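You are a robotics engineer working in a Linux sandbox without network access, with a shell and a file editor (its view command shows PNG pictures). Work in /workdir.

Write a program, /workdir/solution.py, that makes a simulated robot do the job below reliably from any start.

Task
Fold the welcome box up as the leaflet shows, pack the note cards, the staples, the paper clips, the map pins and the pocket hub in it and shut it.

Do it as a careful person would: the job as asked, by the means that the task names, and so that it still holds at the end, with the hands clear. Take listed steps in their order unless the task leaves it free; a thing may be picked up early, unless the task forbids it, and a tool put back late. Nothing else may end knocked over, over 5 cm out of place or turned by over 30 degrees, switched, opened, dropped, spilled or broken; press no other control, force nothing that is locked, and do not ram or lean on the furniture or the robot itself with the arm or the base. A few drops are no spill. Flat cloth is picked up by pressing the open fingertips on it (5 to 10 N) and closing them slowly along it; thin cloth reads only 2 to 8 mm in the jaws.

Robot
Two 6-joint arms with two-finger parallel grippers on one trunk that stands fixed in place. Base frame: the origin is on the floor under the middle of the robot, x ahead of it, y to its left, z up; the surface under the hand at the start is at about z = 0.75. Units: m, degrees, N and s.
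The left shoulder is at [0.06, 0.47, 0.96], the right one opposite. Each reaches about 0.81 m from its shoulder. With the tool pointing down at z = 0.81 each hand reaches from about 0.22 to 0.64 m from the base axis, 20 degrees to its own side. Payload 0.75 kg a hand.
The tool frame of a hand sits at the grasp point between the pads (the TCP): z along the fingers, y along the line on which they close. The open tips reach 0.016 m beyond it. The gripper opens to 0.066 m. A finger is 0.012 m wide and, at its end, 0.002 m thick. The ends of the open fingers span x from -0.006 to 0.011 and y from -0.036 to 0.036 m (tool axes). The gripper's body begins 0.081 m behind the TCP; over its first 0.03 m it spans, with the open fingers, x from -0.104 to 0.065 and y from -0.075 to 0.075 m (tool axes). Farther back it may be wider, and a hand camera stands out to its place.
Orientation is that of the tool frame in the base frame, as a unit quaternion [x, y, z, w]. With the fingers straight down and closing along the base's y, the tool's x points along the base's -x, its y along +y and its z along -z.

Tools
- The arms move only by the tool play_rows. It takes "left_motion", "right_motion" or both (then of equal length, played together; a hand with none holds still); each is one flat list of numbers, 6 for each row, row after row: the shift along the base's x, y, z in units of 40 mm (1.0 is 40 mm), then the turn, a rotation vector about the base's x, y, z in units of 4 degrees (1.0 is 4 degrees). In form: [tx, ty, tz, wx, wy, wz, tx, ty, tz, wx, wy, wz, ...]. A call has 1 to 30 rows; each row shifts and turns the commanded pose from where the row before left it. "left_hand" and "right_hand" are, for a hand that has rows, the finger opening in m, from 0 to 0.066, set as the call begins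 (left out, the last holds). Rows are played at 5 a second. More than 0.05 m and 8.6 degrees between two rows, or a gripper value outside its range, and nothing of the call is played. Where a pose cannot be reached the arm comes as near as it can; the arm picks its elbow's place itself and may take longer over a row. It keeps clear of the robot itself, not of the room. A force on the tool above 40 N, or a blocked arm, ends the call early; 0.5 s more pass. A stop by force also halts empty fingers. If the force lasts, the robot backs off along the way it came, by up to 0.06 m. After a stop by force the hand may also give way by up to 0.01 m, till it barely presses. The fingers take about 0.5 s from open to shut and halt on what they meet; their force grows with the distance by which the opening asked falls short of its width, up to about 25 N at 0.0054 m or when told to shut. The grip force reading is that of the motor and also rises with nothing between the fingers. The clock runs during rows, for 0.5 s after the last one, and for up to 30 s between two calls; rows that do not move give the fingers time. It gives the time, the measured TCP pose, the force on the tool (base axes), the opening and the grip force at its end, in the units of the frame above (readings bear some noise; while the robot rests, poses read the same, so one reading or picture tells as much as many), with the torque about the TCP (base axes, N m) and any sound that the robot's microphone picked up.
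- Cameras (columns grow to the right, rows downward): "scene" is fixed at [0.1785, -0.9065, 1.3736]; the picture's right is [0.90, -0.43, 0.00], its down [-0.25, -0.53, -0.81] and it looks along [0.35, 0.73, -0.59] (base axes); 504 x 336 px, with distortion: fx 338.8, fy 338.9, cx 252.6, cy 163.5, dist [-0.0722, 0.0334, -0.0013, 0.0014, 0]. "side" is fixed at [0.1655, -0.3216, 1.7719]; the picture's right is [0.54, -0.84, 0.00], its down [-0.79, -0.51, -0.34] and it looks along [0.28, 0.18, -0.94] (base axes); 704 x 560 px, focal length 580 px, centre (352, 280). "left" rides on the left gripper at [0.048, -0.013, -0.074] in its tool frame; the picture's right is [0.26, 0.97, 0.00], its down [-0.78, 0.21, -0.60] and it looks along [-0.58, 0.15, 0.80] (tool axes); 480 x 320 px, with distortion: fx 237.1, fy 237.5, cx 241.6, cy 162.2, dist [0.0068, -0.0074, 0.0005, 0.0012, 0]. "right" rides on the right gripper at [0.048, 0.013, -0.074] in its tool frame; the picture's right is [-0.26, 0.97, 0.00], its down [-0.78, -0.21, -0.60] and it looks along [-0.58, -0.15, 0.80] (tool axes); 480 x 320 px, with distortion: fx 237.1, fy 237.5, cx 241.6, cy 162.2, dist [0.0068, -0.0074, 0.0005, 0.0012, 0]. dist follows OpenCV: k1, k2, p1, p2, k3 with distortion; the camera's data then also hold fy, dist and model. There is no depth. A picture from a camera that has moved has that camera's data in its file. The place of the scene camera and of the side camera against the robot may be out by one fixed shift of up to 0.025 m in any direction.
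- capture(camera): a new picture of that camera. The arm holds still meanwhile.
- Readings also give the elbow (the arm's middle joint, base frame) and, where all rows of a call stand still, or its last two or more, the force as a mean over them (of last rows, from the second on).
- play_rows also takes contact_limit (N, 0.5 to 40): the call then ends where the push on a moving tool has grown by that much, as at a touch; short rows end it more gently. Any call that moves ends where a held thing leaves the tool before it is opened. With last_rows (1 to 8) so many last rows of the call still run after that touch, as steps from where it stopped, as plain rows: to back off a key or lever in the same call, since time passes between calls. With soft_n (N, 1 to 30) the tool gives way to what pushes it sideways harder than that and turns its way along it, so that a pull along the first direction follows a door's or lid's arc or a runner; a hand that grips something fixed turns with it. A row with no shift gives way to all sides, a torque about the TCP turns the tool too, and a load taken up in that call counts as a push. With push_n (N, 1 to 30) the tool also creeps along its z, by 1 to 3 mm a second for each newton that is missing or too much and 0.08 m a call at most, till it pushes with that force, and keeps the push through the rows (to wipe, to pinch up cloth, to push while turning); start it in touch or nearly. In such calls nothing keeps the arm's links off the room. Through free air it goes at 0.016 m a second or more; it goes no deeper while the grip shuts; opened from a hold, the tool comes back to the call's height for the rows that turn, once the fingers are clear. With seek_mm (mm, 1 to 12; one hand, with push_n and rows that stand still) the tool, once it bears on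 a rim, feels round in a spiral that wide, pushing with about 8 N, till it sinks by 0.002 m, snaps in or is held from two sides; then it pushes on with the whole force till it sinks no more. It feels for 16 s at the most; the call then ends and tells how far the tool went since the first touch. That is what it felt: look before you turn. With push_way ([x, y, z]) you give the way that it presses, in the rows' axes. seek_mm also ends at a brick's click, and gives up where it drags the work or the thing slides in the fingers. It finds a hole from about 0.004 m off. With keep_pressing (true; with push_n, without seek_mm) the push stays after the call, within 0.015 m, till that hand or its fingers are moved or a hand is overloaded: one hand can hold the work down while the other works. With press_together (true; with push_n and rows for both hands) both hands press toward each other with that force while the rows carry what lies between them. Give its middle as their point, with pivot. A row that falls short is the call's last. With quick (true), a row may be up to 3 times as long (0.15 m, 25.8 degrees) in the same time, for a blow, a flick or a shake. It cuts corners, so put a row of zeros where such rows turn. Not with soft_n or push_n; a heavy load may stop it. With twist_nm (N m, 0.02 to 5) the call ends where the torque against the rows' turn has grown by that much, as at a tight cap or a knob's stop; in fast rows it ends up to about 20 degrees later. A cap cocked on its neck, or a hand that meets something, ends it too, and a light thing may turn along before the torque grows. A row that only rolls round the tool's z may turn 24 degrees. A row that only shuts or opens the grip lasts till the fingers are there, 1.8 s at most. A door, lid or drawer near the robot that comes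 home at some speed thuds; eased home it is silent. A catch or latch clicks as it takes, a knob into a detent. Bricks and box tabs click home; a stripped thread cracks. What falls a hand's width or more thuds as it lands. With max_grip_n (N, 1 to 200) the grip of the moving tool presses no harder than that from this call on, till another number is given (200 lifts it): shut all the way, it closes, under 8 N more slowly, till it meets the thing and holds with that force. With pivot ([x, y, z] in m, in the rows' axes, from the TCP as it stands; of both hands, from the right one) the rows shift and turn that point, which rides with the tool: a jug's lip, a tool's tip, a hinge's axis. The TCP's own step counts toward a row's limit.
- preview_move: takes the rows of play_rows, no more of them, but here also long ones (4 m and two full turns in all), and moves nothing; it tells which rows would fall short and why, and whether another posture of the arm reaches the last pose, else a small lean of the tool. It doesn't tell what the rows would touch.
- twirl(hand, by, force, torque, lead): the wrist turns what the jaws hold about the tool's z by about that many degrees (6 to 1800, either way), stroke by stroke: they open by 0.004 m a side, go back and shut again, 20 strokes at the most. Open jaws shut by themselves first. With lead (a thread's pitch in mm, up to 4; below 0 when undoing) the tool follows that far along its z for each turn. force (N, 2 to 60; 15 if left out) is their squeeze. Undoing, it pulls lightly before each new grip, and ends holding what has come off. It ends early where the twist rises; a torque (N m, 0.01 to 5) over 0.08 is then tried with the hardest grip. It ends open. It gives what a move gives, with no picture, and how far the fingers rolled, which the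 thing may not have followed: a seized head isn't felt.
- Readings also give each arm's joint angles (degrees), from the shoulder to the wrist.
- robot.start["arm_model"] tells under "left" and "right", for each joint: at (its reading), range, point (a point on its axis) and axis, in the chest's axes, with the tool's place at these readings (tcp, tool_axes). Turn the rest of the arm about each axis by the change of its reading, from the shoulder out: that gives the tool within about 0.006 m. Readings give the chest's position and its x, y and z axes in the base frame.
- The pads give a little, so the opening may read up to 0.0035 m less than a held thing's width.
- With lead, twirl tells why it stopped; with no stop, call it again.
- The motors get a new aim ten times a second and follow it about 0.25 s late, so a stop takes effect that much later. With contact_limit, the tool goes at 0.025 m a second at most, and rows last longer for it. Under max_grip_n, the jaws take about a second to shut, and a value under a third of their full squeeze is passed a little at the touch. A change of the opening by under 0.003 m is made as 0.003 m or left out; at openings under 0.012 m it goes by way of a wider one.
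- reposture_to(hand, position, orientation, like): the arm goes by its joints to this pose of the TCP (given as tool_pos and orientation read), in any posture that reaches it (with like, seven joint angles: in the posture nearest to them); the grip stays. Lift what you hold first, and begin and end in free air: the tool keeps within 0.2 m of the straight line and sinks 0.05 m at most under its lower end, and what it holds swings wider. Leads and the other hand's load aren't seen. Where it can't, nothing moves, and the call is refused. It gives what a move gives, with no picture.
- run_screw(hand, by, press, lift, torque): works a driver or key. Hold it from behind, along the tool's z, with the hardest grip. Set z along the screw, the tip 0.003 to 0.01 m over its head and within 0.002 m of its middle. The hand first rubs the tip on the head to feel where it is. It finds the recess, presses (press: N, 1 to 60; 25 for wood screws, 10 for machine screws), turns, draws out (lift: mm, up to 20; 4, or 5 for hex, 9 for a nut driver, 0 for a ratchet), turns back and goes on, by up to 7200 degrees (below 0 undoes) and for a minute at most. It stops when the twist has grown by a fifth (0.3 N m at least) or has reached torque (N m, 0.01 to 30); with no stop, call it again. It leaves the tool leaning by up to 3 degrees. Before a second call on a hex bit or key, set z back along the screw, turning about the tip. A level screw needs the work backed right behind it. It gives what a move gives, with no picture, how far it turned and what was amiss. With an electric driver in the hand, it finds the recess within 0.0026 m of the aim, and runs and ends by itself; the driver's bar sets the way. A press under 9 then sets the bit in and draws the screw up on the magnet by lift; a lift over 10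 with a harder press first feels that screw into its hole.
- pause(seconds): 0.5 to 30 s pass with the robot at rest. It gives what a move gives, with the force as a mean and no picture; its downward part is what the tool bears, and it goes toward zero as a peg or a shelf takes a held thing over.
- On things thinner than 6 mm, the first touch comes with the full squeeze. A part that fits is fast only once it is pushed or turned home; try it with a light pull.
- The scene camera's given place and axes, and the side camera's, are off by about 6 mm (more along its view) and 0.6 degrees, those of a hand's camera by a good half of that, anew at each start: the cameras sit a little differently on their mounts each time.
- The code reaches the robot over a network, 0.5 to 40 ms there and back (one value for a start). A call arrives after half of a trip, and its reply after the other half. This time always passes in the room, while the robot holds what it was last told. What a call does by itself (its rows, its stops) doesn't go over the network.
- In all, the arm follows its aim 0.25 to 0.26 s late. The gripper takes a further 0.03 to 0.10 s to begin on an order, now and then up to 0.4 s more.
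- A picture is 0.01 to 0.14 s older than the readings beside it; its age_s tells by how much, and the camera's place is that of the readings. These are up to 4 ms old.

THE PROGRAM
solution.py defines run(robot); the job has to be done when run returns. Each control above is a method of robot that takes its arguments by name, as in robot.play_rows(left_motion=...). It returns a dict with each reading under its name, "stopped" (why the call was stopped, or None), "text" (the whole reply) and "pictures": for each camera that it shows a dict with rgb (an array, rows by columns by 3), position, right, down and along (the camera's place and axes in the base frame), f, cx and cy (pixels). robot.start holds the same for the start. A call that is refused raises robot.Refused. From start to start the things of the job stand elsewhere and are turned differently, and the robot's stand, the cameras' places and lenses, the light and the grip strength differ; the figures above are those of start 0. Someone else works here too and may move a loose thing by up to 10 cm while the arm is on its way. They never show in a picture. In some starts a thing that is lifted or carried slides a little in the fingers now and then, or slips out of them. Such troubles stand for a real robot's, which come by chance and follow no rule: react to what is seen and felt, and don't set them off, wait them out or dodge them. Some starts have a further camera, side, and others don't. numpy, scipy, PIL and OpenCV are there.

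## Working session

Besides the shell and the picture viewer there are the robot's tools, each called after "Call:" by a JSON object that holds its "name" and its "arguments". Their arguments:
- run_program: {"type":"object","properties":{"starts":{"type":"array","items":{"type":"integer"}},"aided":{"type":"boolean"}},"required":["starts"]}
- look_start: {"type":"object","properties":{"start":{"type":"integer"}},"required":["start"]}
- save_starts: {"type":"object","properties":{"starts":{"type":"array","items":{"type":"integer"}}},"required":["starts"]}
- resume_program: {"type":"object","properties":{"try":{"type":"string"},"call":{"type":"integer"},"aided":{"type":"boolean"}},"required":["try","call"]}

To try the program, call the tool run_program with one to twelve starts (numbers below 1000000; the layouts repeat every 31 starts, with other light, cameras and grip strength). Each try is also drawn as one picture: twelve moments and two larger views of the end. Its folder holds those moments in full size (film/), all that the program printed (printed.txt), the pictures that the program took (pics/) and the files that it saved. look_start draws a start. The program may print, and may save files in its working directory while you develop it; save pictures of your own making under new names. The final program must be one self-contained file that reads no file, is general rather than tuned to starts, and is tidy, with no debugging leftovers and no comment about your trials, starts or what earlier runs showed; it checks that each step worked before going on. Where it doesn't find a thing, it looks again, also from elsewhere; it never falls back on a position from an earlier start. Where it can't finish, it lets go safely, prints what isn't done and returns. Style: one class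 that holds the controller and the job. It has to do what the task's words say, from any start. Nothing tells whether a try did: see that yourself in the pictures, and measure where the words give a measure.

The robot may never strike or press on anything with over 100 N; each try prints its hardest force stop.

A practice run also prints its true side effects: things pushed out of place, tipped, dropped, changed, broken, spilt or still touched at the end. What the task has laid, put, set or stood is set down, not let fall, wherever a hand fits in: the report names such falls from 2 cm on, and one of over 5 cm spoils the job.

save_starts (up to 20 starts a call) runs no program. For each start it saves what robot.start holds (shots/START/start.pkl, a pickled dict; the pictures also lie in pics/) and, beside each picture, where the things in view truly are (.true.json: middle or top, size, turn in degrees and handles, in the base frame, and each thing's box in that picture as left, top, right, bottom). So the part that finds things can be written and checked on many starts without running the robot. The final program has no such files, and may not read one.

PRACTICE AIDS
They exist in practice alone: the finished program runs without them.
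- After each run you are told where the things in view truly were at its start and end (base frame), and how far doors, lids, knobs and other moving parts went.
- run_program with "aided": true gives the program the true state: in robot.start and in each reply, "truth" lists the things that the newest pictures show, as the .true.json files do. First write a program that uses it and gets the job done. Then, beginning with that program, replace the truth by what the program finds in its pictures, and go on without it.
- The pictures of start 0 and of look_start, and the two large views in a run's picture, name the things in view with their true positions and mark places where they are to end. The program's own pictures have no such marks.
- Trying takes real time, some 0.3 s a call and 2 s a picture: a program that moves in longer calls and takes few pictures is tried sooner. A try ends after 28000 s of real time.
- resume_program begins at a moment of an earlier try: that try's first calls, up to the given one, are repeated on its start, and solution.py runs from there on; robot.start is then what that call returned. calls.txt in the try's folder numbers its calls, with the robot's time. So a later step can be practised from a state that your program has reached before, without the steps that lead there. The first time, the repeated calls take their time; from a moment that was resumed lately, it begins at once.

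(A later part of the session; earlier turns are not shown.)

View /workdir/v/a.png

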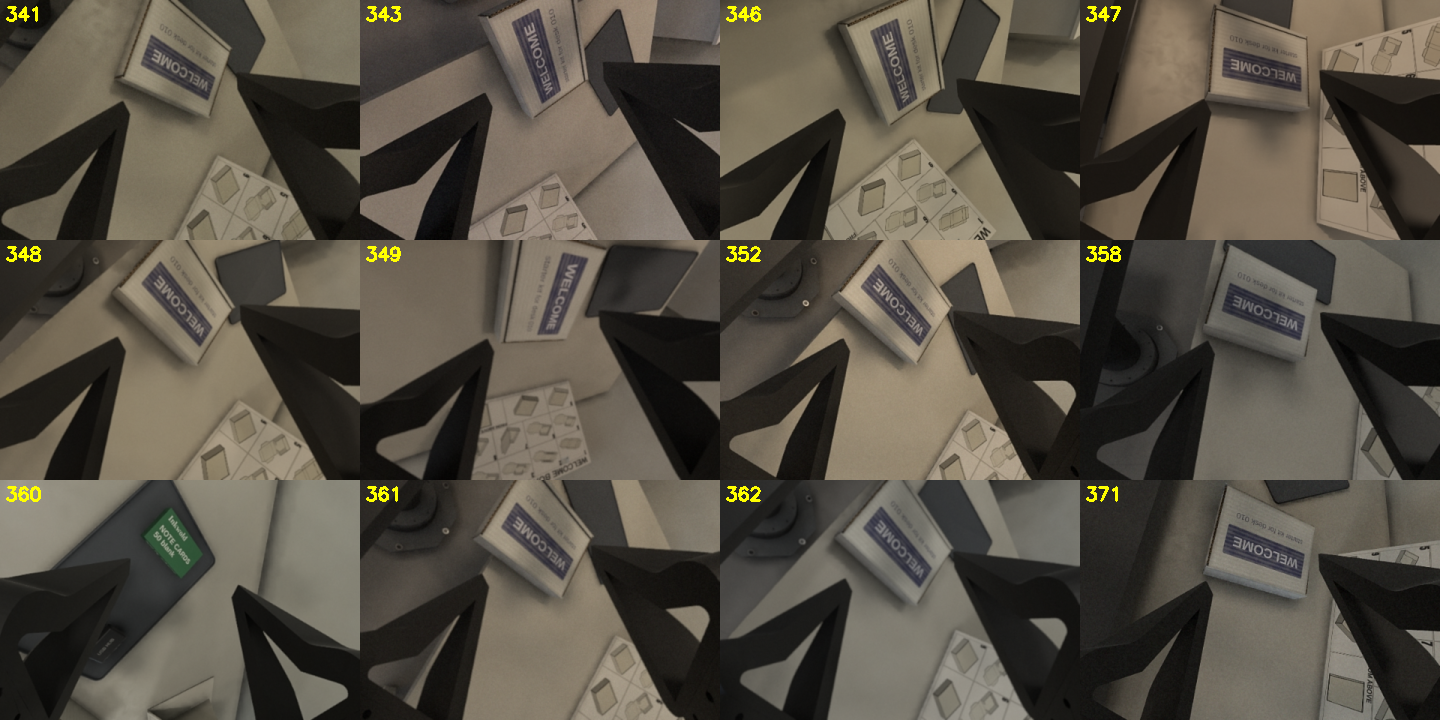

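```bash
cd /workdir; cmp solution.py v/clean135.py && echo same; wc -l p/*.py; cat p/7pack.py
```

```text
same
   331 p/1geom.py
   247 p/1see.py
   296 p/2arm.py
   228 p/3see.py
   280 p/4job.py
   101 p/5front.py
   163 p/6lid.py
   162 p/7pack.py
    58 p/8run.py
   102 p/dev.py
     2 p/x.py
  1970 total

    # ------------------------------------------------------------------ the goods

    def in_box(self, T):
        return outside(apply(inverse(self.place), T[:3, 3]), (-0.1, -0.075, -1), (0.1, 0.08, 1)) < 0

    def resting(self, T):
        """The level pose under this one, on the box's floor, the tray or the table."""
        on_tray = outside(apply(inverse(self.tray), T[:3, 3])[:2], -TRAY[:2], TRAY[:2]) < 0
        return pose((*T[:2, 3], TABLE + (BOARD if self.in_box(T) else 0.004 * on_tray)), rot_z(heading(T)))

    def spot(self, view, name, near, reach):
        """Where one of the goods shows in a picture, or None."""
        found = find_good(view, GOODS[name].colour, self.size[name], self.resting(near), reach)
        self.score = found.score
        if found.score > (0.42 if reach < 0.01 or self.in_box(found.pose) else 0.53 if GOODS[name].colour else 0.61):
            self.goods[name] = self.resting(found.pose)
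            return self.goods[name]

    def glance(self, name, near, distance, reach):
        """Looks at a place for one of the goods, and notes the others whose places aren't known yet."""
        view = self.peer(nearer_hand(self.tray), near[:3, 3], distance, near[:3, 3])
        for other in GOODS.keys() - self.goods.keys() - {name}:
            self.spot(view, other, near, reach)
        return self.spot(view, name, near, reach)

    def seek(self, name):
        """Looks where one of the goods was, on the tray, in the box and between, till a view aimed at it shows it."""
        ends = [self.tray @ pose((0, y, 0)) for y in (0.08, -0.08)]
        for distance, reach in ((0.28, 0.13), (0.38, 0.22)):
            for near in (self.goods.get(name, self.tray), *ends, self.place, blend(self.tray, self.place, 0.5)):
                with suppress(Trouble):
                    found = self.glance(name, near, distance, reach)
                    if found is not None and norm(found[:2, 3] - near[:2, 3]) > 0.04:
                        found = self.glance(name, found, 0.28, 0.13)
                    if found is not None:
                        return
        self.size[name] = self.size[name][[0, 2, 1]]  # the next search takes it to have tipped over
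        raise Trouble(f"the {name} can't be found")

    @staticmethod
    def grips(T, turns, most):
        """The grips on one of the goods at a pose, in its own frame, that a hand reaches with ease."""
        grips = []
        for hand, turn, tilt, lean in product(SHOULDER, turns, (0, 10, -10, 18, -18, 30, -30, 42, -42), (0, 10, -10)):
            grip = tip_at(pose(R=rot_z(rad(turn))), (-0.00022 * tilt, 0, 0.004 + 0.00008 * abs(tilt) + 0.0002 * abs(lean)),
                          rot_x(rad(lean)) @ rot_y(rad(tilt)) @ DOWN, (0.0025, 0, TIP))
            if abs(tilt) <= most and (strain := -ease(joints_for(hand, T @ grip))) < 15:
                grips.append(Rec(hand=hand, grip=grip, cost=0.6 * strain + 0.03 * abs(tilt) + 0.4 * abs(lean)))
        return grips

    def packing_grips(self, name, T):
        """The grips with which one of the goods also fits into its place in the box."""
        return self.grips(T, (0, 180), 18 if GOODS[name].berth[1] < 0 else 42)

    def berths(self, name):
        return [self.place @ pose((*GOODS[name].berth, BOARD), rot_z(turn)) for turn in rad([90, -90])]

    def carry_way(self, name, grips, goals):
        """To take one of the goods by one of these grips to one of these goals, given with their costs."""
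        least = min((grip.cost for grip in grips), default=0)
        ways = [Rec(hand=grip.hand, grip=grip.grip, goal=goal, cost=grip.cost - least + cost) for grip, (cost, goal) in product(grips, goals)]
        return self.best(ways, lambda way, s, z: pose((0, 0, z)) @ blend(self.goods[name], way.goal, s) @ way.grip,
                         [(0, 0.035), (0.25, 0.064), (0.6, 0.064), (1, 0.064), (1, 0.026), (1, 0 if self.in_box(goals[0][1]) else 0.026)], 0.022, touch=TABLE + 0.03)

    def stand_off(self, way, T):
        """The pose behind a grip from which the hand's camera sees most of the thing at this pose."""
        for aside, back in ((0.016, 0.07), (0, 0.07), (0, 0.055), (-0.01, 0.045)):
            q = joints_for(way.hand, T @ way.grip @ pose((aside, 0, -back)))
            if joint_room(q) > 2 and self.room(way.hand, [q], WIDE) > -0.004:
                return forward(way.hand, q)
        return way.poses[0]

    def finger_room(self, name, grip, width):
        """How far each open finger may stand from one of the goods without coming down on the others."""
        tips = apply(grip, [[(x, side * width / 2, TIP) for x in (-0.006, 0.011)] for side in (1, -1)])
        gaps = [outside(apply(inverse(T), tips) * (1, 1, 0), -self.size[other] / 2, self.size[other] / 2).min(1)
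                for other, T in self.goods.items() if other != name]
        return np.clip(np.min([*gaps, (1, 1)], 0) / 2 - 0.002, 0.0035, 0.009)

    def carry(self, name, way):
        """Looks at one of the goods once more from close by, takes it and sets it down."""
        hand, width = way.hand, np.abs(way.grip[:2, 1]) @ self.size[name][:2]
        was = self.goods.pop(name)
        self.travel(hand, self.stand_off(way, was), opening=WIDE, max_grip_n=200)
        now = self.spot(self.snap(hand), name, was, 0.007)
        if now is None or norm(now[:3, 3] - was[:3, 3]) > 0.015 or norm(now - was) > 0.3:
            raise Trouble(f"the {name} moved")
        room = self.finger_room(name, now @ way.grip, width)
        for aside in (0, 0.8 * room[0], -0.8 * room[1]):  # where a finger comes down on the thing, it tries beside that
            grip = now @ way.grip @ pose((0, aside + (room[0] - room[1]) / 2, 0))
            self.move(hand, pose((0, 0, 0.024)) @ grip, opening=width + room.sum())
            self.true_up(hand)
            self.move(hand, grip, speed=0.04)
            if self.tool(hand)[2, 3] < grip[2, 3] + 0.008:
                break
            self.move(hand, pose((0, 0, 0.024)) @ grip)
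        else:
            raise Trouble(f"a finger came down on the {name}")
        self.set_down.discard(name)
        self.stay(hand, 3, opening=0, max_grip_n=9)
        self.await_jaws(hand)
        self.note(hand, "gripped")
        for path in (way.poses[:1], way.poses[1:5], [pose((0, 0, -0.001)) @ way.goal @ way.grip]):
            if abs(self.opening(hand) - width) > 0.006:
                raise Trouble(f"the {name} slipped")
            try:
                self.move(hand, *path, speed=0.1 if len(path) > 1 else 0.04)
            except Trouble:  # what is still held goes back to where it lay
                self.travel(hand, now @ way.grip, way.poses[1][2, 3])
                raise
            self.note(hand, "carried")
            if len(path) > 1:
                self.true_up(hand)
        self.stay(hand, 2, opening=width + 0.005)
        self.goods[name] = way.goal
        self.set_down.add(name)
        self.move(hand, way.poses[3], speed=0.06)

    def is_packed(self, name):
        """Tells whether one of the goods was set down in the box, clear of where the lid's wings and flap go."""
        corners = np.array(list(product((-0.5, 0.5), (-0.5, 0.5), [0]))) * self.size[name]
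        corners = apply(inverse(self.place) @ self.goods[name], corners)
        return name in self.set_down and outside(corners, (-0.089, -0.067, -1), (0.089, 0.08, 1)).max() < 0

    def bring_nearer(self, name):
        """Sets one of the goods down on a free spot of the tray from where a hand gets it into the box more easily."""
        spots, costs = [], []
        for x, y, turn in product((-0.035, 0.035), np.linspace(-0.1, 0.1, 7), rad(range(0, 360, 30))):
            T = self.resting(self.tray @ pose((x, y, 0), rot_z(turn)))
            if all(norm(T[:3, 3] - there[:3, 3]) > 0.065 for other, there in self.goods.items() if other != name):
                onward = [grip.cost - 0.6 * ease(joints_for(grip.hand, berth @ grip.grip))
                          for grip, berth in product(self.packing_grips(name, T), self.berths(name))]
                spots.append(T)
                costs.append(min(onward + [18]) + 40 * norm(T[:2, 3] - (0.3, 0)) + 12 * abs((T[:3, 3] - SHOULDER[nearer_hand(T)]) @ T[:3, 1]))
        way = spots and self.carry_way(name, self.grips(self.goods[name], range(0, 360, 90 if self.size[name][0] < 0.06 else 180), 42),
                                       [(cost - min(costs), T) for cost, T in zip(costs, spots)])
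        if not way:
            raise Trouble(f"the {name} can't be reached")
        self.carry(name, way)

    def packing_way(self, name):
        """To carry one of the goods to its place, with the box slid to where that is easy."""
        grips = self.packing_grips(name, self.goods[name])
        if not grips:
            raise Trouble(f"the {name} can't be gripped")
        return self.arrange(lambda: self.carry_way(name, grips, [(0, berth) for berth in self.berths(name)]))

    def pack(self, name):
        """Puts one of the goods in its place in the box."""
        self.seek(name)
        if self.is_packed(name):
            return
        try:
            way = self.packing_way(name)
        except Trouble:
            self.bring_nearer(name)
            way = self.packing_way(name)
        self.p("carry", way.hand, round(way.score), deg(way.grip[:2, 2]).round())
        self.carry(name, way)
        if self.spot(self.look(way.hand), name, way.goal, 0.02) is None or not self.is_packed(name):
            raise Trouble(f"the {name} didn't come to lie in the box")
```

```bash
cd /workdir; cat p/6lid.py; cat m1.py; cat mk fin
```

```text
    # ------------------------------------------------------------------ the lid

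    def lid_point(self, wall, lid, along, off=0.0):
        """A point off the outside of the lid, against the back wall's crease."""
        return rot_y(-rad(wall)) @ ((0.0475, 0, 0) + rot_y(-rad(lid)) @ (along, 0, -BOARD / 2 - off))

    def lift_way(self):
        """To lift the lid by a wing while the other hand holds the floor down."""
        hinge, ways = self.crease("back wall"), []
        for wing in ("left lid wing", "right lid wing"):
            frame = pose((0.015, 0, 0)) @ inverse(hinge) @ self.crease(wing, 0, True)
            ways += [Rec(hand=hand, cost=0, grip=frame @ pose((0.022, 0, 0), axes((-1, 0, 0), (0, 0, side)))) for hand, side in product(SHOULDER, (1, -1))]
        return self.best(ways, lambda way, a: tip_at(hinge, rot_y(-a) @ way.grip[:3, 3], rot_y(-a / 2) @ way.grip[:3, :3]),
                         np.linspace([0], rad(42), 8), 0.02, self.holds_at(FLOOR_HOLDS))

    def lift_lid(self):
        """Lifts the lid by a wing, so that it stays clear of the table."""
        way = self.arrange(self.lift_way)
        hand = way.hand
        self.hold_down(way.hold, 16)
        self.travel(hand, way.poses[0] @ pose((0, 0, -0.035)), opening=0.026, max_grip_n=200)
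        self.move(hand, way.poses[0], speed=0.06)
        self.stay(hand, opening=0)
        self.move(hand, *way.poses[1:], speed=0.07)
        self.wait(5)
        self.move(hand, *way.poses[:3:-1])
        self.stay(hand, opening=0.025)
        self.move(hand, way.poses[4] @ pose((0, 0, -0.05)))
        self.let_go(way.hold.hand)
        self.angle["back wall"] = 13.0
        self.look(hand, "back wall", "lid")
        if self.angle["back wall"] + self.angle["lid"] < 6:
            raise Trouble("the lid sank back onto the table")

    def raise_back(self):
        """One finger goes under the lid and raises it, with the back wall, till that stands against the ears."""
        def step(wall, lid, along=0.133, off=0.0):
            x, _, z = self.lid_point(wall, lid, along, off)
            return x, z, 52, WIDE

        wall, lid = self.angle["back wall"], self.angle["lid"]
        steps = [step(wall, lid, 0.2, 0.005), step(wall, lid, 0.17, 0.015), step(wall, lid, off=0.015)]
        steps += [step(a, lid + b) for a, b in zip(np.linspace(wall, 82, 7), np.linspace(6, 14, 7))]
        way = self.arrange(lambda: self.straddle_way("back wall", steps, (0, 35, -35), {"back wall": 87, "lid": lid + 16}))
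        self.hold_down(way.hold, 16)
        self.travel(way.hand, self.straddle(way, *steps[0]), 0.9, opening=WIDE, max_grip_n=200)
        self.move(way.hand, *[self.straddle(way, *s) for s in steps[1:]], speed=0.06)
        self.wait(6)
        self.note(way.hand, "raised")
        back = [step(a, lid + 4, off=0.005) for a in (80, 68, 55)] + [step(50, lid, 0.2, 0.03)]
        self.move(way.hand, *[self.straddle(way, *s) for s in back])
        self.angle["back wall"] = 42.0
        self.let_go(way.hold.hand)
        self.look(way.hand, "back wall", "lid")
        if self.angle["back wall"] < 25:
            raise Trouble("the back wall didn't stay up")

    def on_lid(self, way, wall, lid, along, tilt, off=0.0):
        """The fingertips on the outside of the lid, this far from its crease."""
        point = self.lid_point(wall, lid, along, off + 0.0055 * abs(np.sin(rad(wall + lid + tilt))))
        return tip_at(way.frame, point, rot_y(rad(tilt)) @ rot_x(rad(way.lean)) @ axes((0, 0, -1), (0, way.side, 0)), (0.0025, 0, TIP))

    def sweep_steps(self):
        wall, lid = self.angle["back wall"], self.angle["lid"]
        tilt = np.interp(wall + lid, (60, 150), (70, 33))
        return ([(wall, lid, 0.185 if wall < 55 else 0.13, tilt, 0.03), (wall, lid, 0.13, tilt, 0.012)]
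                + [step for step in SWEEP if step[0] + step[1] > wall + lid + 5])

    def backstops(self, name):
        """The ways in which a hand could set its fingertips against the outside of a wall."""
        return [Rec(hand=hand, side=side, cost=0.1 * abs(lean), push=-self.crease(name)[:3, 0],
                    down=tip_at(self.crease(name), (0.0053, 0, 0.035), rot_y(rad(45)) @ rot_x(rad(lean)) @ axes((0, 0, -1), (0, side, 0)), (0.0025, 0, TIP)))
                for hand, lean, side in product(SHOULDER, (0, 15, -15, 28, -28), (1, -1))]

    def on_flap(self, way, lid, flap, tilt, off=0.0):
        """The outer fingertip on the outside of the flap, the other one over the lid."""
        x, _, z = self.lid_point(90, lid, 0.1532, -BOARD / 2) + rot_y(-rad(90 + lid + flap)) @ (0.024, 0, -BOARD / 2 - off)
        return self.straddle(way, -0.1632 - x, z, tilt, 0.04)

    def tuck_steps(self):
        flap = self.angle["lid flap"]
        return ([(46, flap, 14, 0.004), (56, flap, 12, 0.001)] + [(68, a, 9 + 0.07 * (a - 60)) for a in np.linspace(flap, 108, 4)]
                + [(69, 108, 13), (70, 108, 14), (74, 108, 17), (79, 106, 22)])

    def shut_way(self):
        """The hand that sweeps the lid over goes on, without rolling, to back the box for the other one's tuck."""
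        tucks = [Rec(hand=hand, side=side, lean=lean, stays=1, frame=self.crease("front wall"), cost=0.2 * abs(lean))
                 for hand, side, lean in product(SHOULDER, (1, -1), (0, 15, -15))]
        tuck = self.best(tucks, self.on_flap, self.tuck_steps(), 0.04, self.backstops("back wall"), {"back wall": np.nan})
        if not tuck:
            return None
        sweeps = [Rec(hand=tuck.hold.hand, side=tuck.hold.side, lean=lean, frame=self.crease("back wall"), cost=0.1 * abs(lean))
                  for lean in (0, 15, -15)]
        way = self.best(sweeps, self.on_lid, self.sweep_steps(), 0.02, self.backstops("front wall"), {"back wall": 90, "lid": 55})
        if way:
            way.tuck, way.score = tuck, min(way.score, tuck.score)
        return way

    def sweep_lid(self, way):
        """One hand pushes the lid over while the other keeps the box from sliding away."""
        stop, steps = way.hold, self.sweep_steps()
        self.travel(stop.hand, pose(-0.02 * stop.push) @ stop.down, opening=0.02, max_grip_n=200)
        self.move(stop.hand, stop.down, speed=0.03, force=0.5 * stop.push)
        self.travel(way.hand, way.poses[0], 0.95, opening=0.02, max_grip_n=200)
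        for T, (wall, lid, along, *_) in zip(way.poses[1:], steps[1:]):
            self.move(way.hand, T, speed=0.05, force=way.frame[:3, :3] @ rot_y(-rad(wall + lid)) @ (0, 0, min(0.25, 0.02 * (lid - steps[0][1])) / along))
        self.stay(way.hand, 2, force=(0, 0, -4.1))
        self.note(way.hand, "swept")
        if self.tool(way.hand)[2, 3] > self.aim(way.hand)[2, 3] + 0.002 and self.reading[way.hand + "_ft_force"][2] > 6.5:
            raise Trouble("the lid caught on something")

    def tuck_flap(self, way):
        """One hand takes the lid over, bends its flap in against the other hand behind the box, and lowers it."""
        hand, stop = way.hand, way.hold
        self.move(hand, pose(0.07 * stop.push + (0, 0, 0.02)) @ self.aim(hand), pose(0.11 * stop.push) @ way.poses[0], way.poses[0],
                  opening=0.04, force=(0, 0, 0))
        self.true_up(hand)
        self.move(hand, *way.poses[1:3], speed=0.04)
        self.move(stop.hand, *[pose((0, 0, z) - 0.012 * stop.push) @ stop.down for z in (0.045, 0)], speed=0.06, force=(0, 0, 0))
        self.true_up(stop.hand)
        self.move(stop.hand, stop.down, speed=0.03)
        squeeze = 0
        for T, bend in zip(way.poses[3:], np.diff([step[1] for step in self.tuck_steps()[2:]])):
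            short = (self.tool(hand) - self.aim(hand) - self.tool(stop.hand) + self.aim(stop.hand))[:3, 3] @ stop.push
            squeeze = np.clip(squeeze + 0.07 * bend + 120 * short, 0.1, 10)
            self.stay(stop.hand, 2, force=squeeze * stop.push)
            self.move(hand, T, speed=0.02, force=(0, 0, -1) - squeeze * stop.push)
            self.note(stop.hand, f"short {short * 1000:.1f} f {squeeze:.1f}")
        self.stay(stop.hand, force=(0, 0, 0))
        self.move(hand, self.on_flap(way, 79, 92, 18, 0.002), self.on_flap(way, 82, 90, 10, 0.004), speed=0.02, force=(0, 0, -2))
        self.note(stop.hand, "in")
        self.move(hand, self.straddle(way, -0.003, 0.05, 1, 0.04), speed=0.02, spin=10, force=(0, 0, -7))
        self.wait(6)
        self.note(stop.hand, "down")
        self.let_go(hand)
        self.move(stop.hand, pose((0, 0, 0.01) - 0.03 * stop.push) @ stop.down)
        self.note(stop.hand, "off")

    def measure_lid(self):
        """The angle of the lid at which its print, seen by both hands, lies in one place."""
        def likeness(angle):
            points = apply(panel_frames(self.place, self.angle | {"lid": angle})["lid"], grid((-0.085, 0.145), (0.085, 0.27), 0.002, 0))
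            prints = np.array([sample(cv2.blur(view.rgb[..., 0], (5, 5)) + view.hidden, project(view, points)).ravel() for view in views])
            both = np.isfinite(prints).all(0)
            return np.corrcoef(prints[:, both])[0, 1] if both.mean() > 0.25 else 0

        views = [self.peer(hand, apply(self.place, (0, 0, 0.05)), 0.3, SHOULDER[hand]) for hand in SHOULDER]
        angle = max(range(40, 104), key=likeness)
        self.p("lid", angle, round(likeness(angle), 2), norm(views[0].pose[:3, 3] - views[1].pose[:3, 3]).round(2))
        return angle if likeness(angle) > 0.8 else 40

    def shut(self):
        """Brings the lid over, tucks its flap in and sees that it stays down."""
        way = self.arrange(self.shut_way)
        self.p("shut", way.hand, round(way.score))
        self.sweep_lid(way)
        self.angle.update({"back wall": 50.0, "lid": 40.0})
        self.tuck_flap(way.tuck)
        self.angle.update({"back wall": 88.0, "lid": 91.0})
        if not 84 <= self.measure_lid() <= 99:
            self.angle.update({"back wall": 55.0, "lid": 50.0})
            raise Trouble("the lid sprang open again")
from mock import *
import copy
Mock.survey=lambda s:None
Mock.measure_lid=lambda s:[s.peer(h,apply(s.place,(0,0,0.05)),0.3,SHOULDER[h]) for h in SHOULDER] and 90
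def p(s,*a):
    if a[0]=='TROUBLE': s.out.append('/'.join(f.name for f in traceback.extract_tb(a[1].__traceback__)[1:])); save(s,'F'); raise a[1]
    if a[0]=='NOT DONE': s.out.append('FAIL '+str(a[1])[:25])
def save(s,k): pickle.dump({a:v for a,v in s.__dict__.items() if a not in('robot','reading') and not callable(v)},open(f'v/st{s.out[0].split(":")[0]}{k}.pkl','wb'))
def load(n,k):
    m=Mock(n); m.__dict__.update(pickle.load(open(f'v/st{n}{k}.pkl','rb'))); m.out=m.out[:1]; return m
def mark(s,w): k=w.split()[2][:3].upper(); s.out.append('|'+k[0]); save(s,k)
Mock.p=p; Mock.mark=mark
if __name__=='__main__': main(lambda d:d.work())
#!/bin/sh
cd /workdir; cat p/[0-9]*.py p/dev.py p/x.py > solution.py; python3 -m py_compile solution.py
#!/usr/bin/env python3
import glob,re,sys,py_compile
t=''.join(open(f).read() for f in sorted(glob.glob('/workdir/p/[0-9]*.py')))
t=''.join(l for l in t.splitlines(True) if not re.match(r'\s*self\.(p\(|note\(|mark\(|light\b|score\b)',l))
t=t.replace('''class Trouble(Exception):
    """A step can't be done or didn't work."""
''','')
t=t.replace('''            except Trouble as trouble:
                self.back_off()''','''            except Trouble:
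                self.back_off()''')
t=re.sub(r'\bTrouble\b','RuntimeError',t)
t=re.sub(r'\n{4,}','\n\n\n',t).rstrip()+'\n\n\ndef run(robot):\n    BoxPacker(robot).work()\n'
sys.path.insert(0,'/workdir'); from wrap import rewrap; t=rewrap(t)
out=sys.argv[1] if sys.argv[1:] else '/workdir/solution.py'
open(out,'w').write(t); py_compile.compile(out,doraise=True)
L=t.splitlines(); print(len(L),'lines; >120:',sum(len(l)>120 for l in L),'>140:',sum(len(l)>140 for l in L))
```

```bash
cd /workdir; cat mock.py; cat p/8run.py; grep -n "GOODS\b" -A8 p/1geom.py | head -40; grep -n "def ease" -B2 -A22 p/1geom.py; grep -n "def joints_for" -A32 p/1geom.py
```

```text
from lib import *
import traceback
EDGE={}
class Mock(BoxPacker):
    def __init__(s,n):
        st=pickle.load(open(f'shots/{n}/start.pkl','rb')); super().__init__(Rec(start=st,Refused=KeyError)); s.out=[]; s.rows=0; s.tr=things(n)
        s.place=truebox(s.tr); V=[]
        try: s.tray,s.near_limit,s.far_limit=pickle.load(open(f'v/map{n}.pkl','rb'))
        except OSError:
            for c in ('scene','side'):
                v=view_of(st['pictures'][c]); v.pose=s.place@inverse(search_box(v,[s.place],s.angle,0.06,0.004)[0])@v.pose; V.append(v)
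            s.map_table(V)
            c=np.array([s.tr[k]['centre'] for k in ('note cards','map pins','pocket hub') if k in s.tr])
            if norm(s.tray[:2,3]-(c[0]+c[1:].mean(0))[:2]/2)>0.05:
                d=c[1:].mean(0)-c[0]; s.tray=pose((*(c[0]+c[1:].mean(0))[:2]/2,TABLE),rot_z(np.arctan2(d[1],d[0])+np.pi/2)); print('tray fixed',n)
            pickle.dump((s.tray,s.near_limit,s.far_limit),open(f'v/map{n}.pkl','wb'))
        for h in SHOULDER: s.robot.capture=lambda camera:st; BoxPacker.snap(s,h)
        s.robot=Rec(start=st,Refused=KeyError)
        for h in SHOULDER: s.park(h)
    def p(s,*a): pass
    def note(s,*a): pass
    def mark(s,*a): pass
    def play(s,hand,path,opening=None,force=None,**o):
        a=s.arm[hand]; a.q=path[-1]; s.rows+=len(path)+2.5
        if opening is not None: a.opening=opening
        if force is not None: a.force=np.array(force,float)
    def reposture(s,h,q): s.arm[h].q=q; s.out.append('REPOST')
    def joints(s,h): return s.arm[h].q
    def tool(s,h): return s.aim(h)
    def opening(s,h): return s.arm[h].opening
    def true_up(s,h): pass
    def catch_up(s,h): pass
    def press(s,h,n): s.stay(h,4,force=(0,0,-n))
    def wait(s,t): s.rows+=5*t
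    def snap(s,h): return Rec(q=s.arm[h].q,pose=s.aim(h)@SIGHT)
    def track(s,v,e,names,reach,earlier=None):
        s.clicks=2
        if earlier and len(sys.argv)==2: c=apply(inverse(s.crease(names[0])),v.pose[:3,3]); print(names[0],round(e[names[0]]),round(deg(np.arctan2(c[2],c[0]-.045))),round(c[1]*100),round(bearing(s,e,names[0],v.pose[:3,3])[2],2),end=" | ")
        return Rec(sure=True,vague=False,place=s.place,angles=e,hits=1,share=1)
    def shift_box(s,g): s.out.append(f'>({g[0,3]*100:.0f},{g[1,3]*100:.0f},{deg(heading(g))%360:.0f})'); super().shift_box(g)
    def arrange(s,*a):
        w=super().arrange(*a); t=f'{w.hand[0]}{-w.score:.0f}'
        if t!=s.out[-1]: s.out.append(t)
        return w
def dry(n):
    m=Mock(n); t=time.time(); m.out.append(f'{n}:({m.place[0,3]*100:.0f},{m.place[1,3]*100:.0f},{deg(heading(m.place))%360:.0f})')
    try: job(m)
    except Trouble as e: m.out.append('FAIL '+str(e)[:40]+' in '+'/'.join(f.name for f in traceback.extract_tb(e.__traceback__)[2:5]))
    return ' '.join(m.out)+f' T{m.rows/5:.0f} cpu{time.time()-t:.0f}'
def main(j):
    global job; job=j
    from multiprocessing import Pool
    cv2.setNumThreads(1)
    for r in Pool(2).imap(dry,[int(a) for a in sys.argv[1:]] or range(31)): print(r,flush=True)
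def why(s,hand,poses,opening,others=(),touch=np.inf):
    path=joint_path(hand,in_rows(poses[0],poses,0.2,40))
    if path is None: return print('nopath',[None if joints_for(hand,T) is None else deg(joints_for(hand,T)).round().astype(int).tolist() for T in (poses[0],poses[len(poses)//2],poses[-1])])
    f,b=(np.vstack(p) for p in zip(*[arm_points(hand,q,opening) for q in path])); w=np.vstack([f,b]); l=np.vstack([f[f[:,2]>touch],b]); x,y,z=w.T
    g=dict(stand=np.maximum(x-.198,z-.865).min(),far=(np.interp(y,*s.far_limit)-x+.7*(z-TABLE)).min(),tray=(outside(apply(inverse(s.tray),w),-TRAY-(0,0,1),TRAY+(0,0,.018))-.004).min(),table=l[:,2].min()-TABLE-.002,edge=np.maximum(s.table_room(f)-.005,3*(f[:,2]-TABLE-.006)).min())
    for n,F in panel_frames(s.place,s.angle).items(): g[n]=outside(apply(inverse(F),l),*PANELS[n].extent).min()-.005
    if len(others): g['other']=cKDTree(others).query(w)[0].min()-.04
    q=deg(path); print({k:round(v*1000) for k,v in g.items() if v<.008},'jr',round(min(map(joint_room,path))),'q5',q[:,4].min().round(),'q3',q[:,2].min().round(),'swing',np.abs(np.diff(q,axis=0)).sum().round()); return path
def resumed(run,call):
    m=Mock(int(run.split('start')[1])%31); st=pickle.load(open(f'runs/{run}/states.pkl','rb'))[call]
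    V={h:a.view for h,a in m.arm.items()}; m.__dict__.update({k:v for k,v in st.items() if k not in('n',)}); m.out=['']
    for h,a in m.arm.items(): a.view=V[h]
    return m
def _spot(s,view,name,near,reach):
    t=s.tr[name]; return s.goods.setdefault(name,near if reach==0.007 else s.resting(pose(t['centre'],rot_z(rad(t['yaw'])))))
def _carry(s,name,way):
    s.opening=lambda h:np.abs(way.grip[:2,1])@s.size[name][:2]; s.out.append(name[-4:]+'%d/%d'%tuple(abs(deg(way.grip[:2,2])).round())); BoxPacker.carry(s,name,way); del s.opening
Mock.spot=_spot; Mock.carry=_carry

    # ------------------------------------------------------------------ the job

    def back_off(self):
        """Takes the load off both hands, opens them a little and draws them out of the work."""
        for hand in sorted(SHOULDER, key=lambda hand: -self.arm[hand].force[2]):
            if self.arm[hand].command is not None and self.aim(hand)[2, 3] < TABLE + 0.16:
                with suppress(Trouble):
                    self.stay(hand, 3, opening=self.opening(hand) + 0.012, max_grip_n=200, force=(0, 0, 0))
                back = self.aim(hand) @ pose((0, 0, -0.05))
                gap = self.furniture_room(apply(back, hand_points(WIDE)[1]))
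                with suppress(Trouble):
                    self.move(hand, pose((np.clip(0.01 - gap, 0, 0.06) * (back[0, 3] < 0.42), 0, 0)) @ back, speed=0.05)
                with suppress(Trouble):
                    self.let_go(hand, 0.04)

    def persist(self, step, *names, states=({},), attempts=4):
        """Does a step; after trouble it backs off, looks at the box and the named panels, and tries again."""
        for attempt in range(attempts):
            try:
                if attempt:
                    self.look(nearer_hand(self.place), *names, states=states)
                return step()
            except Trouble as trouble:
                self.p("TROUBLE", trouble)
                self.back_off()
                if attempt == attempts - 1:
                    raise

    def build_front(self):
        self.persist(self.raise_front, "front wall", "wall top")
        self.persist(self.seat_front, states=(RAISED, SPRUNG, LOCKED))

    def build_back(self):
        self.fold_pair("lid wing", 91.5, 95)
        self.persist(lambda: self.fold("lid flap", 50, 58), "lid flap")
        self.persist(self.lift_lid, "back wall", "lid")
        self.persist(self.raise_back, "back wall", "lid")

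    def work(self):
        """Does the steps in their order; where one fails for good, it lets go and tells what is left."""
        steps = {"finding the blank": self.survey, "raising the sides": lambda: self.fold_pair("side", 86.5, 92),
                 "turning the ears in": self.turn_ears, "locking the front wall": self.build_front,
                 "raising the back wall": self.build_back}
        steps |= {f"packing the {name}": partial(self.persist, partial(self.pack, name), "back wall", "lid", attempts=6) for name in GOODS}
        steps["shutting the lid"] = partial(self.persist, self.shut, "back wall", "lid", "lid flap")
        try:
            for what in list(steps):
                steps[what]()
                self.mark(what)
                del steps[what]
        except (Trouble, ValueError) as trouble:
            print(f"Not done: {', '.join(steps)}; {trouble}.")
            self.p("NOT DONE", trouble)
            self.back_off()
        for hand in SHOULDER:
            with suppress(Trouble):
                self.park(hand)
50:GOODS = {"map pins": Rec(size=(0.048, 0.036, 0.02), colour=(0.42, 0.32, -0.85), berth=(0.054, 0.0405)),
51-         "staples": Rec(size=(0.064, 0.036, 0.017), colour=(-0.71, 0, 0.71), berth=(0.054, -0.0265)),
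52-         "paper clips": Rec(size=(0.054, 0.038, 0.02), colour=(0.82, -0.41, -0.41), berth=(-0.055, -0.028)),
53-         "note cards": Rec(size=(0.088, 0.054, 0.018), colour=(-0.82, 0.82, 0), berth=(0, 0.008)),
54-         "pocket hub": Rec(size=(0.056, 0.034, 0.017), colour=None, berth=(-0.054, 0.035))}
55-
56-# Rolling the front wall shut: the outer fingertip out from and above its crease, tilt, opening, push inward and down.
57-LOCKING = [(0.1, 0.025, 50, 0.042, 0, 0), (0.066, 0.025, 50, 0.042, 1, 0), (0.047, 0.029, 50, 0.05, 2, 0),
58-           (0.02, 0.029, 50, 0.05, 5, 2), (0.01, 0.027, 50, 0.046, 6, 6), (0.004, 0.023, 50, 0.042, 4, 8),
205-
206-
207:def ease(q):
208-    """Scores a posture: zero where it is well clear of the joints' limits and of a straight wrist or elbow."""
209-    if q is None:
210-        return -np.inf
211-    elbow, roll, wrist = deg(q[2:5])
212-    return (min(0, joint_room(q) - 15) + 0.3 * min(0, elbow - 55) + min(0, 95 - abs(roll))
213-            + 0.5 * min(0, wrist - 20) + 3 * min(0, wrist - 13) - 0.5 * abs(q[5]))
214-
215-
216-def tightness(room):
217-    """Scores a clearance: zero where it is ample."""
218-    return 2000 * min(0, room - 0.005) if room > -0.004 else -np.inf
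219-
220-
221-def joint_path(hand, poses, q=None):
222-    """Joint angles along poses, with more rows where the wrist swings; None where the arm can't follow."""
223-    path = []
224-    for T in poses:
225-        goals = [T]
226-        while goals:
227-            new = joints_for(hand, goals[-1], q)
228-            if joint_room(new) < 4 or new[4] < rad(7) or len(goals) > 4:
229-                return None
184:def joints_for(hand, T, near=None):
185-    """The joint angles of a tool pose, or None where it is too far."""
186-    wrist = T[:3, 3] - 0.1998 * T[:3, 2] - SHOULDER[hand]
187-    upper, fore, crook = np.hypot(0.05955, 0.3), 0.3, np.arctan2(0.05955, 0.3)
188-    c = (wrist @ wrist - upper ** 2 - fore ** 2) / (2 * upper * fore)
189-    if abs(c) > 0.985:
190-        return None
191-    bend = np.arccos(c)
192-    q1 = np.arctan2(wrist[1], wrist[0])
193-    q2 = np.arctan2(norm(wrist[:2]), wrist[2]) - np.arctan2(fore * np.sin(bend), upper + fore * c) - crook
194-    M = (rot_z(q1) @ rot_y(q2 + bend + crook)).T @ T[:3, :3]
195-    q = np.array([q1, q2, bend + crook, np.arctan2(M[1, 2], M[0, 2]), np.arccos(np.clip(M[2, 2], -1, 1)),
196-                  np.arctan2(M[2, 1], -M[2, 0])])
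197-    if near is None:
198-        return q
199-    both = (q, q + [0, 0, 0, np.pi, -2 * q[4], np.pi])
200-    return min((near + wrap(x - near) for x in both), key=lambda x: np.abs(x - near).sum())
201-
202-
203-def joint_room(q):
204-    return -99 if q is None else deg(min((q - JOINT_LOW).min(), (JOINT_HIGH - q).min()))
205-
206-
207-def ease(q):
208-    """Scores a posture: zero where it is well clear of the joints' limits and of a straight wrist or elbow."""
209-    if q is None:
210-        return -np.inf
211-    elbow, roll, wrist = deg(q[2:5])
212-    return (min(0, joint_room(q) - 15) + 0.3 * min(0, elbow - 55) + min(0, 95 - abs(roll))
213-            + 0.5 * min(0, wrist - 20) + 3 * min(0, wrist - 13) - 0.5 * abs(q[5]))
214-
215-
216-def tightness(room):
```

```bash
cd /workdir; cat p/4job.py | sed -n 1,150p; ls -d */ ; ls tries 2>/dev/null | tail -15
```

```text
    # ------------------------------------------------------------------ moving and holding the box

    def crease(self, name, along=0.0, turned=False):
        """The frame on a panel's crease, fixed to its parent or turned with it: x outward, z toward the inside."""
        panel = PANELS[name]
        return panel_frames(self.place, self.angle)[name if turned else panel.parent] @ panel.crease @ pose((0, along, 0))

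    def arrange(self, plan):
        """Slides the box, in one or two moves, to the nearest place where the plan finds a good way; gives that way."""
        rim = on_panels(pose(), self.angle, EDGES.panel[::3], EDGES.middle[::3])
        search = partial(self.search_places, rim)
        for slack in (0, 8, 16, 24, 32):
            found = search(plan, slack, 1.8) or search(plan, slack, 0.7)
            if found and found.place is self.place:
                self.make_room(found.way.hand, found.way.path)
                return found.way
            if not found and (far := search(plan, slack, 1, False)):
                found = search(lambda: self.free_to(far.place, rim) and self.shift_way(far.place), 24, 1.8)
            if not found or found.place is self.place:
                break
            self.shift_box(found.place)
        raise Trouble("there is no place where the hands get at the box")

    def box_room(self, place, rim):
        """How far the box stays from the furniture and the table's edge at a place."""
        return min(self.furniture_room(apply(place, rim), TABLE + 0.02) - 0.01,
                   self.table_room(apply(place, [(0, -0.08, 0), (0, 0.08, 0)])).min() - 0.045)

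    def free_to(self, place, rim):
        """Tells whether the box is no more cramped on the direct way to a place than where it is."""
        least = min(0, self.box_room(self.place, rim)) - 0.003
        return all(self.box_room(blend(self.place, place, s), rim) >= least for s in (0.5, 0.25, 0.75, 0.12, 0.37, 0.63, 0.88))

    def search_places(self, rim, plan, slack, stride, direct=True):
        """Tries the places that the box can be slid to, nearest first, skipping those within a stride of a bad one."""
        here, turns = self.place, rad(range(-176, 177, 8) if self.handles() else range(-24, 25, 8))
        moves = np.array(list(product(np.arange(-16, 17) * 0.015, np.arange(-13, 14) * 0.03, turns)))
        costs = 3 * moves.any(1) + norm(moves * SHIFT_COST, axis=1) + 15 * (abs(here[1, 3] + moves[:, 1]) - abs(here[1, 3]))
        least, skip, found, best = min(0, self.box_room(here, rim)), np.zeros(len(moves), bool), None, 2 * POOR
        for i in (i for i in np.argsort(costs) if not skip[i]):
            (x, y, turn), stays = moves[i], not moves[i].any()
            if GOOD - slack - costs[i] <= best:
                break
            place = here if stays else pose((x, y, 0)) @ here @ pose(R=rot_z(turn))
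            if (room := self.box_room(place, rim)) < least - 0.03:
                skip |= abs(moves - moves[i]) @ (1, 1, 0.3) < least - room
            if room < least or direct and not self.free_to(place, rim):
                continue
            cost = 0 if stays else costs[i] + 300 * max(0, -room)
            self.place, self.bar = place, max(POOR, best + cost - 4)
            way = plan()
            self.place, self.bar = here, POOR
            if not way or direct and not stays and not self.shift_way(place):
                skip |= norm((moves - moves[i]) * SHIFT_COST, axis=1) < stride
            elif (score := min(way.score + slack * stays, GOOD - slack) - cost) > best:
                found, best = Rec(place=place, way=way), score
            else:
                skip |= norm((moves - moves[i]) * SHIFT_COST, axis=1) < 0.6 * stride
        return found

    def handles(self):
        """The sides that stand well enough to be gripped."""
        return [name for name in ("left side", "right side") if self.angle[name] > 75]

    def shift_way(self, goal):
        """To take a standing side near its top, or else to press on the blank, and to slide the box to a place."""
        if self.handles():
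            grips = [tip_at(self.crease(name, 0, True), (0.022, 0, 0), axes((-1, lean, -0.1), (0, 0, side)))
                     for name, side, lean in product(self.handles(), (1, -1), (0, -0.5, 0.5))]
            ways = [Rec(hand=hand, grip=grip, cost=20 + 20 * grip[2, 2]) for hand, grip in product(SHOULDER, grips)]
        else:  # the farther off its middle the blank is dragged, the more it turns
            middle, move = np.array([0, 0.055, BOARD]), inverse(self.place) @ goal
            slide = apply(move, middle) - middle
            point = middle + 0.045 * heading(move) * np.cross(slide, (0, 0, 1)) / (slide @ slide + 1e-6)
            ways = [Rec(hand=hand, grip=leaning(hand, apply(self.place, point + (x, 0, 0.0001 * tilt)), tilt), cost=0.1 * tilt + 150 * abs(x))
                    for hand, tilt, x in product(SHOULDER, (0, 20, 35), (0, 0.06, -0.06)) if (abs(point - middle + (x, 0, 0)) < (0.065, 0.19, 1)).all()]
        return self.best(ways, lambda way, s: blend(self.place, goal, s) @ inverse(self.place) @ way.grip, np.linspace([0], 1, 9), 0.03)

    def shift_box(self, goal):
        way = self.shift_way(goal)
        if not way:
            raise Trouble("neither hand can slide the box")
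        hand = way.hand
        self.park(OTHER[hand])
        self.travel(hand, pose((0, 0, 0.04)) @ way.grip, opening=0.03 if self.handles() else WIDE, max_grip_n=200)
        self.move(hand, way.grip, speed=0.05)
        if self.handles():
            self.stay(hand, opening=0)
            self.move(hand, *way.poses[1:], speed=0.07, spin=18)
            self.stay(hand, opening=0.024)
        else:
            self.press(hand, 10)
            self.move(hand, *way.poses[1:], speed=0.05, force=3.3 * unit((way.poses[-1] - way.grip)[:3, 3]) - (0, 0, 10))
            self.stay(hand, 2, force=(0, 0, -10))
        self.place = goal
        self.let_go(hand, 0.045)
        self.look(hand)

    def holds_at(self, points):
        """The ways in which a hand could hold the box down at one of these points of it."""
        return [Rec(hand=hand, down=leaning(hand, point + (0, 0, 0.008 * np.sin(rad(tilt))), tilt, 0, swing), cost=0.05 * tilt + 0.4 * i)
                for hand, (i, point), tilt, swing in product(SHOULDER, enumerate(apply(self.place, points)), (10, 28, 38, 46, 54), (0, -30, 30, -60, 60))]

    @staticmethod
    def over(hold, height):
        return pose((0, 0, height)) @ hold.down

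    def hold_down(self, hold, newtons):
        self.travel(hold.hand, self.over(hold, 0.02), opening=0.02, max_grip_n=200)
        self.move(hold.hand, hold.down, speed=0.04)
        self.press(hold.hand, newtons)

    def let_go(self, hand, height=0.08):
        """Takes the load off the fingertips without dragging them, and lifts them."""
        start = self.aim(hand)
        inward = unit((SHOULDER[hand] - start[:3, 3]) * (1, 1, 0))
        for lift in ((0, 0, height), (0, 0, height) + 0.3 * height * inward, (0, 0, 0.025), (0, 0, 0.012)):
            poses = [pose((0, 0, z)) @ start for z in (0.0005, 0.001, 0.0015, 0.002, 0.003, 0.006, 0.012) if self.arm[hand].force.any()]
            if joint_path(hand, in_rows(start, poses + [pose(lift) @ start], 0.1, 30), self.arm[hand].q):
                break
        self.move(hand, *poses, pose(lift) @ start, force=(0, 0, 0))

    # ------------------------------------------------------------------ folding

    def stance(self, way, pin, opening, tilt, z=0.0):
        """One fingertip on the card beside a crease, the other out over the panel, tilted toward the first."""
        z += BOARD / 2 + 0.0015 * np.sin(rad(tilt))
        R, tip = axes((0, 0, -1), (way.side, 0, 0)), (0, -way.side * opening / 2, TIP)
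        T = tip_at(way.frame, (-pin, 0, z), rot_y(-rad(tilt)) @ R, tip)
        for _ in range(3 if way.planar and tilt > 0 else 0):
            out = way.frame[:3, :3].T @ (T[:3, 3] - SHOULDER[way.hand])
            lean = np.arctan(out[1] / out[0] * np.sin(rad(tilt)))
            T = tip_at(way.frame, (-pin, 0, z + 0.0055 * abs(np.sin(lean))), rot_y(-rad(tilt)) @ rot_x(lean) @ R, tip)
        return T

    def pinch_way(self, name):
        """To roll a panel over with one hand."""
        frame, ways = self.crease(name), []
        if self.table_room(apply(self.place, [(0, 0, 0), (0, 0.1, 0)]) - 0.045 * frame[:3, 0]).min() < 0.025:
            return None  # a stroke may slide the box that way
        for hand, side, planar in product(SHOULDER, (1, -1), (False, True)):
            out = frame[:3, :3].T @ (frame[:3, 3] - SHOULDER[hand])
            if not planar or abs(out[1]) < 0.4 * out[0]:
                ways.append(Rec(hand=hand, frame=frame, side=side, planar=planar, cost=2 * planar))
        steps = [(0.015, WIDE, 0, 0.06), (0.015, WIDE, -3), (0.019, 0.055, 25), (0.019, 0.055, 50), (0.038, 0.025, 50),
                 (0.057, 0.025, 46) if "side" in name else (0.045, 0.025, 50)]
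        return self.best(ways, self.stance, steps, 0.05)

    def fold(self, name, least, goal):
__pycache__/
p/
pics/
runs/
shots/
src/
start0/
v/
```

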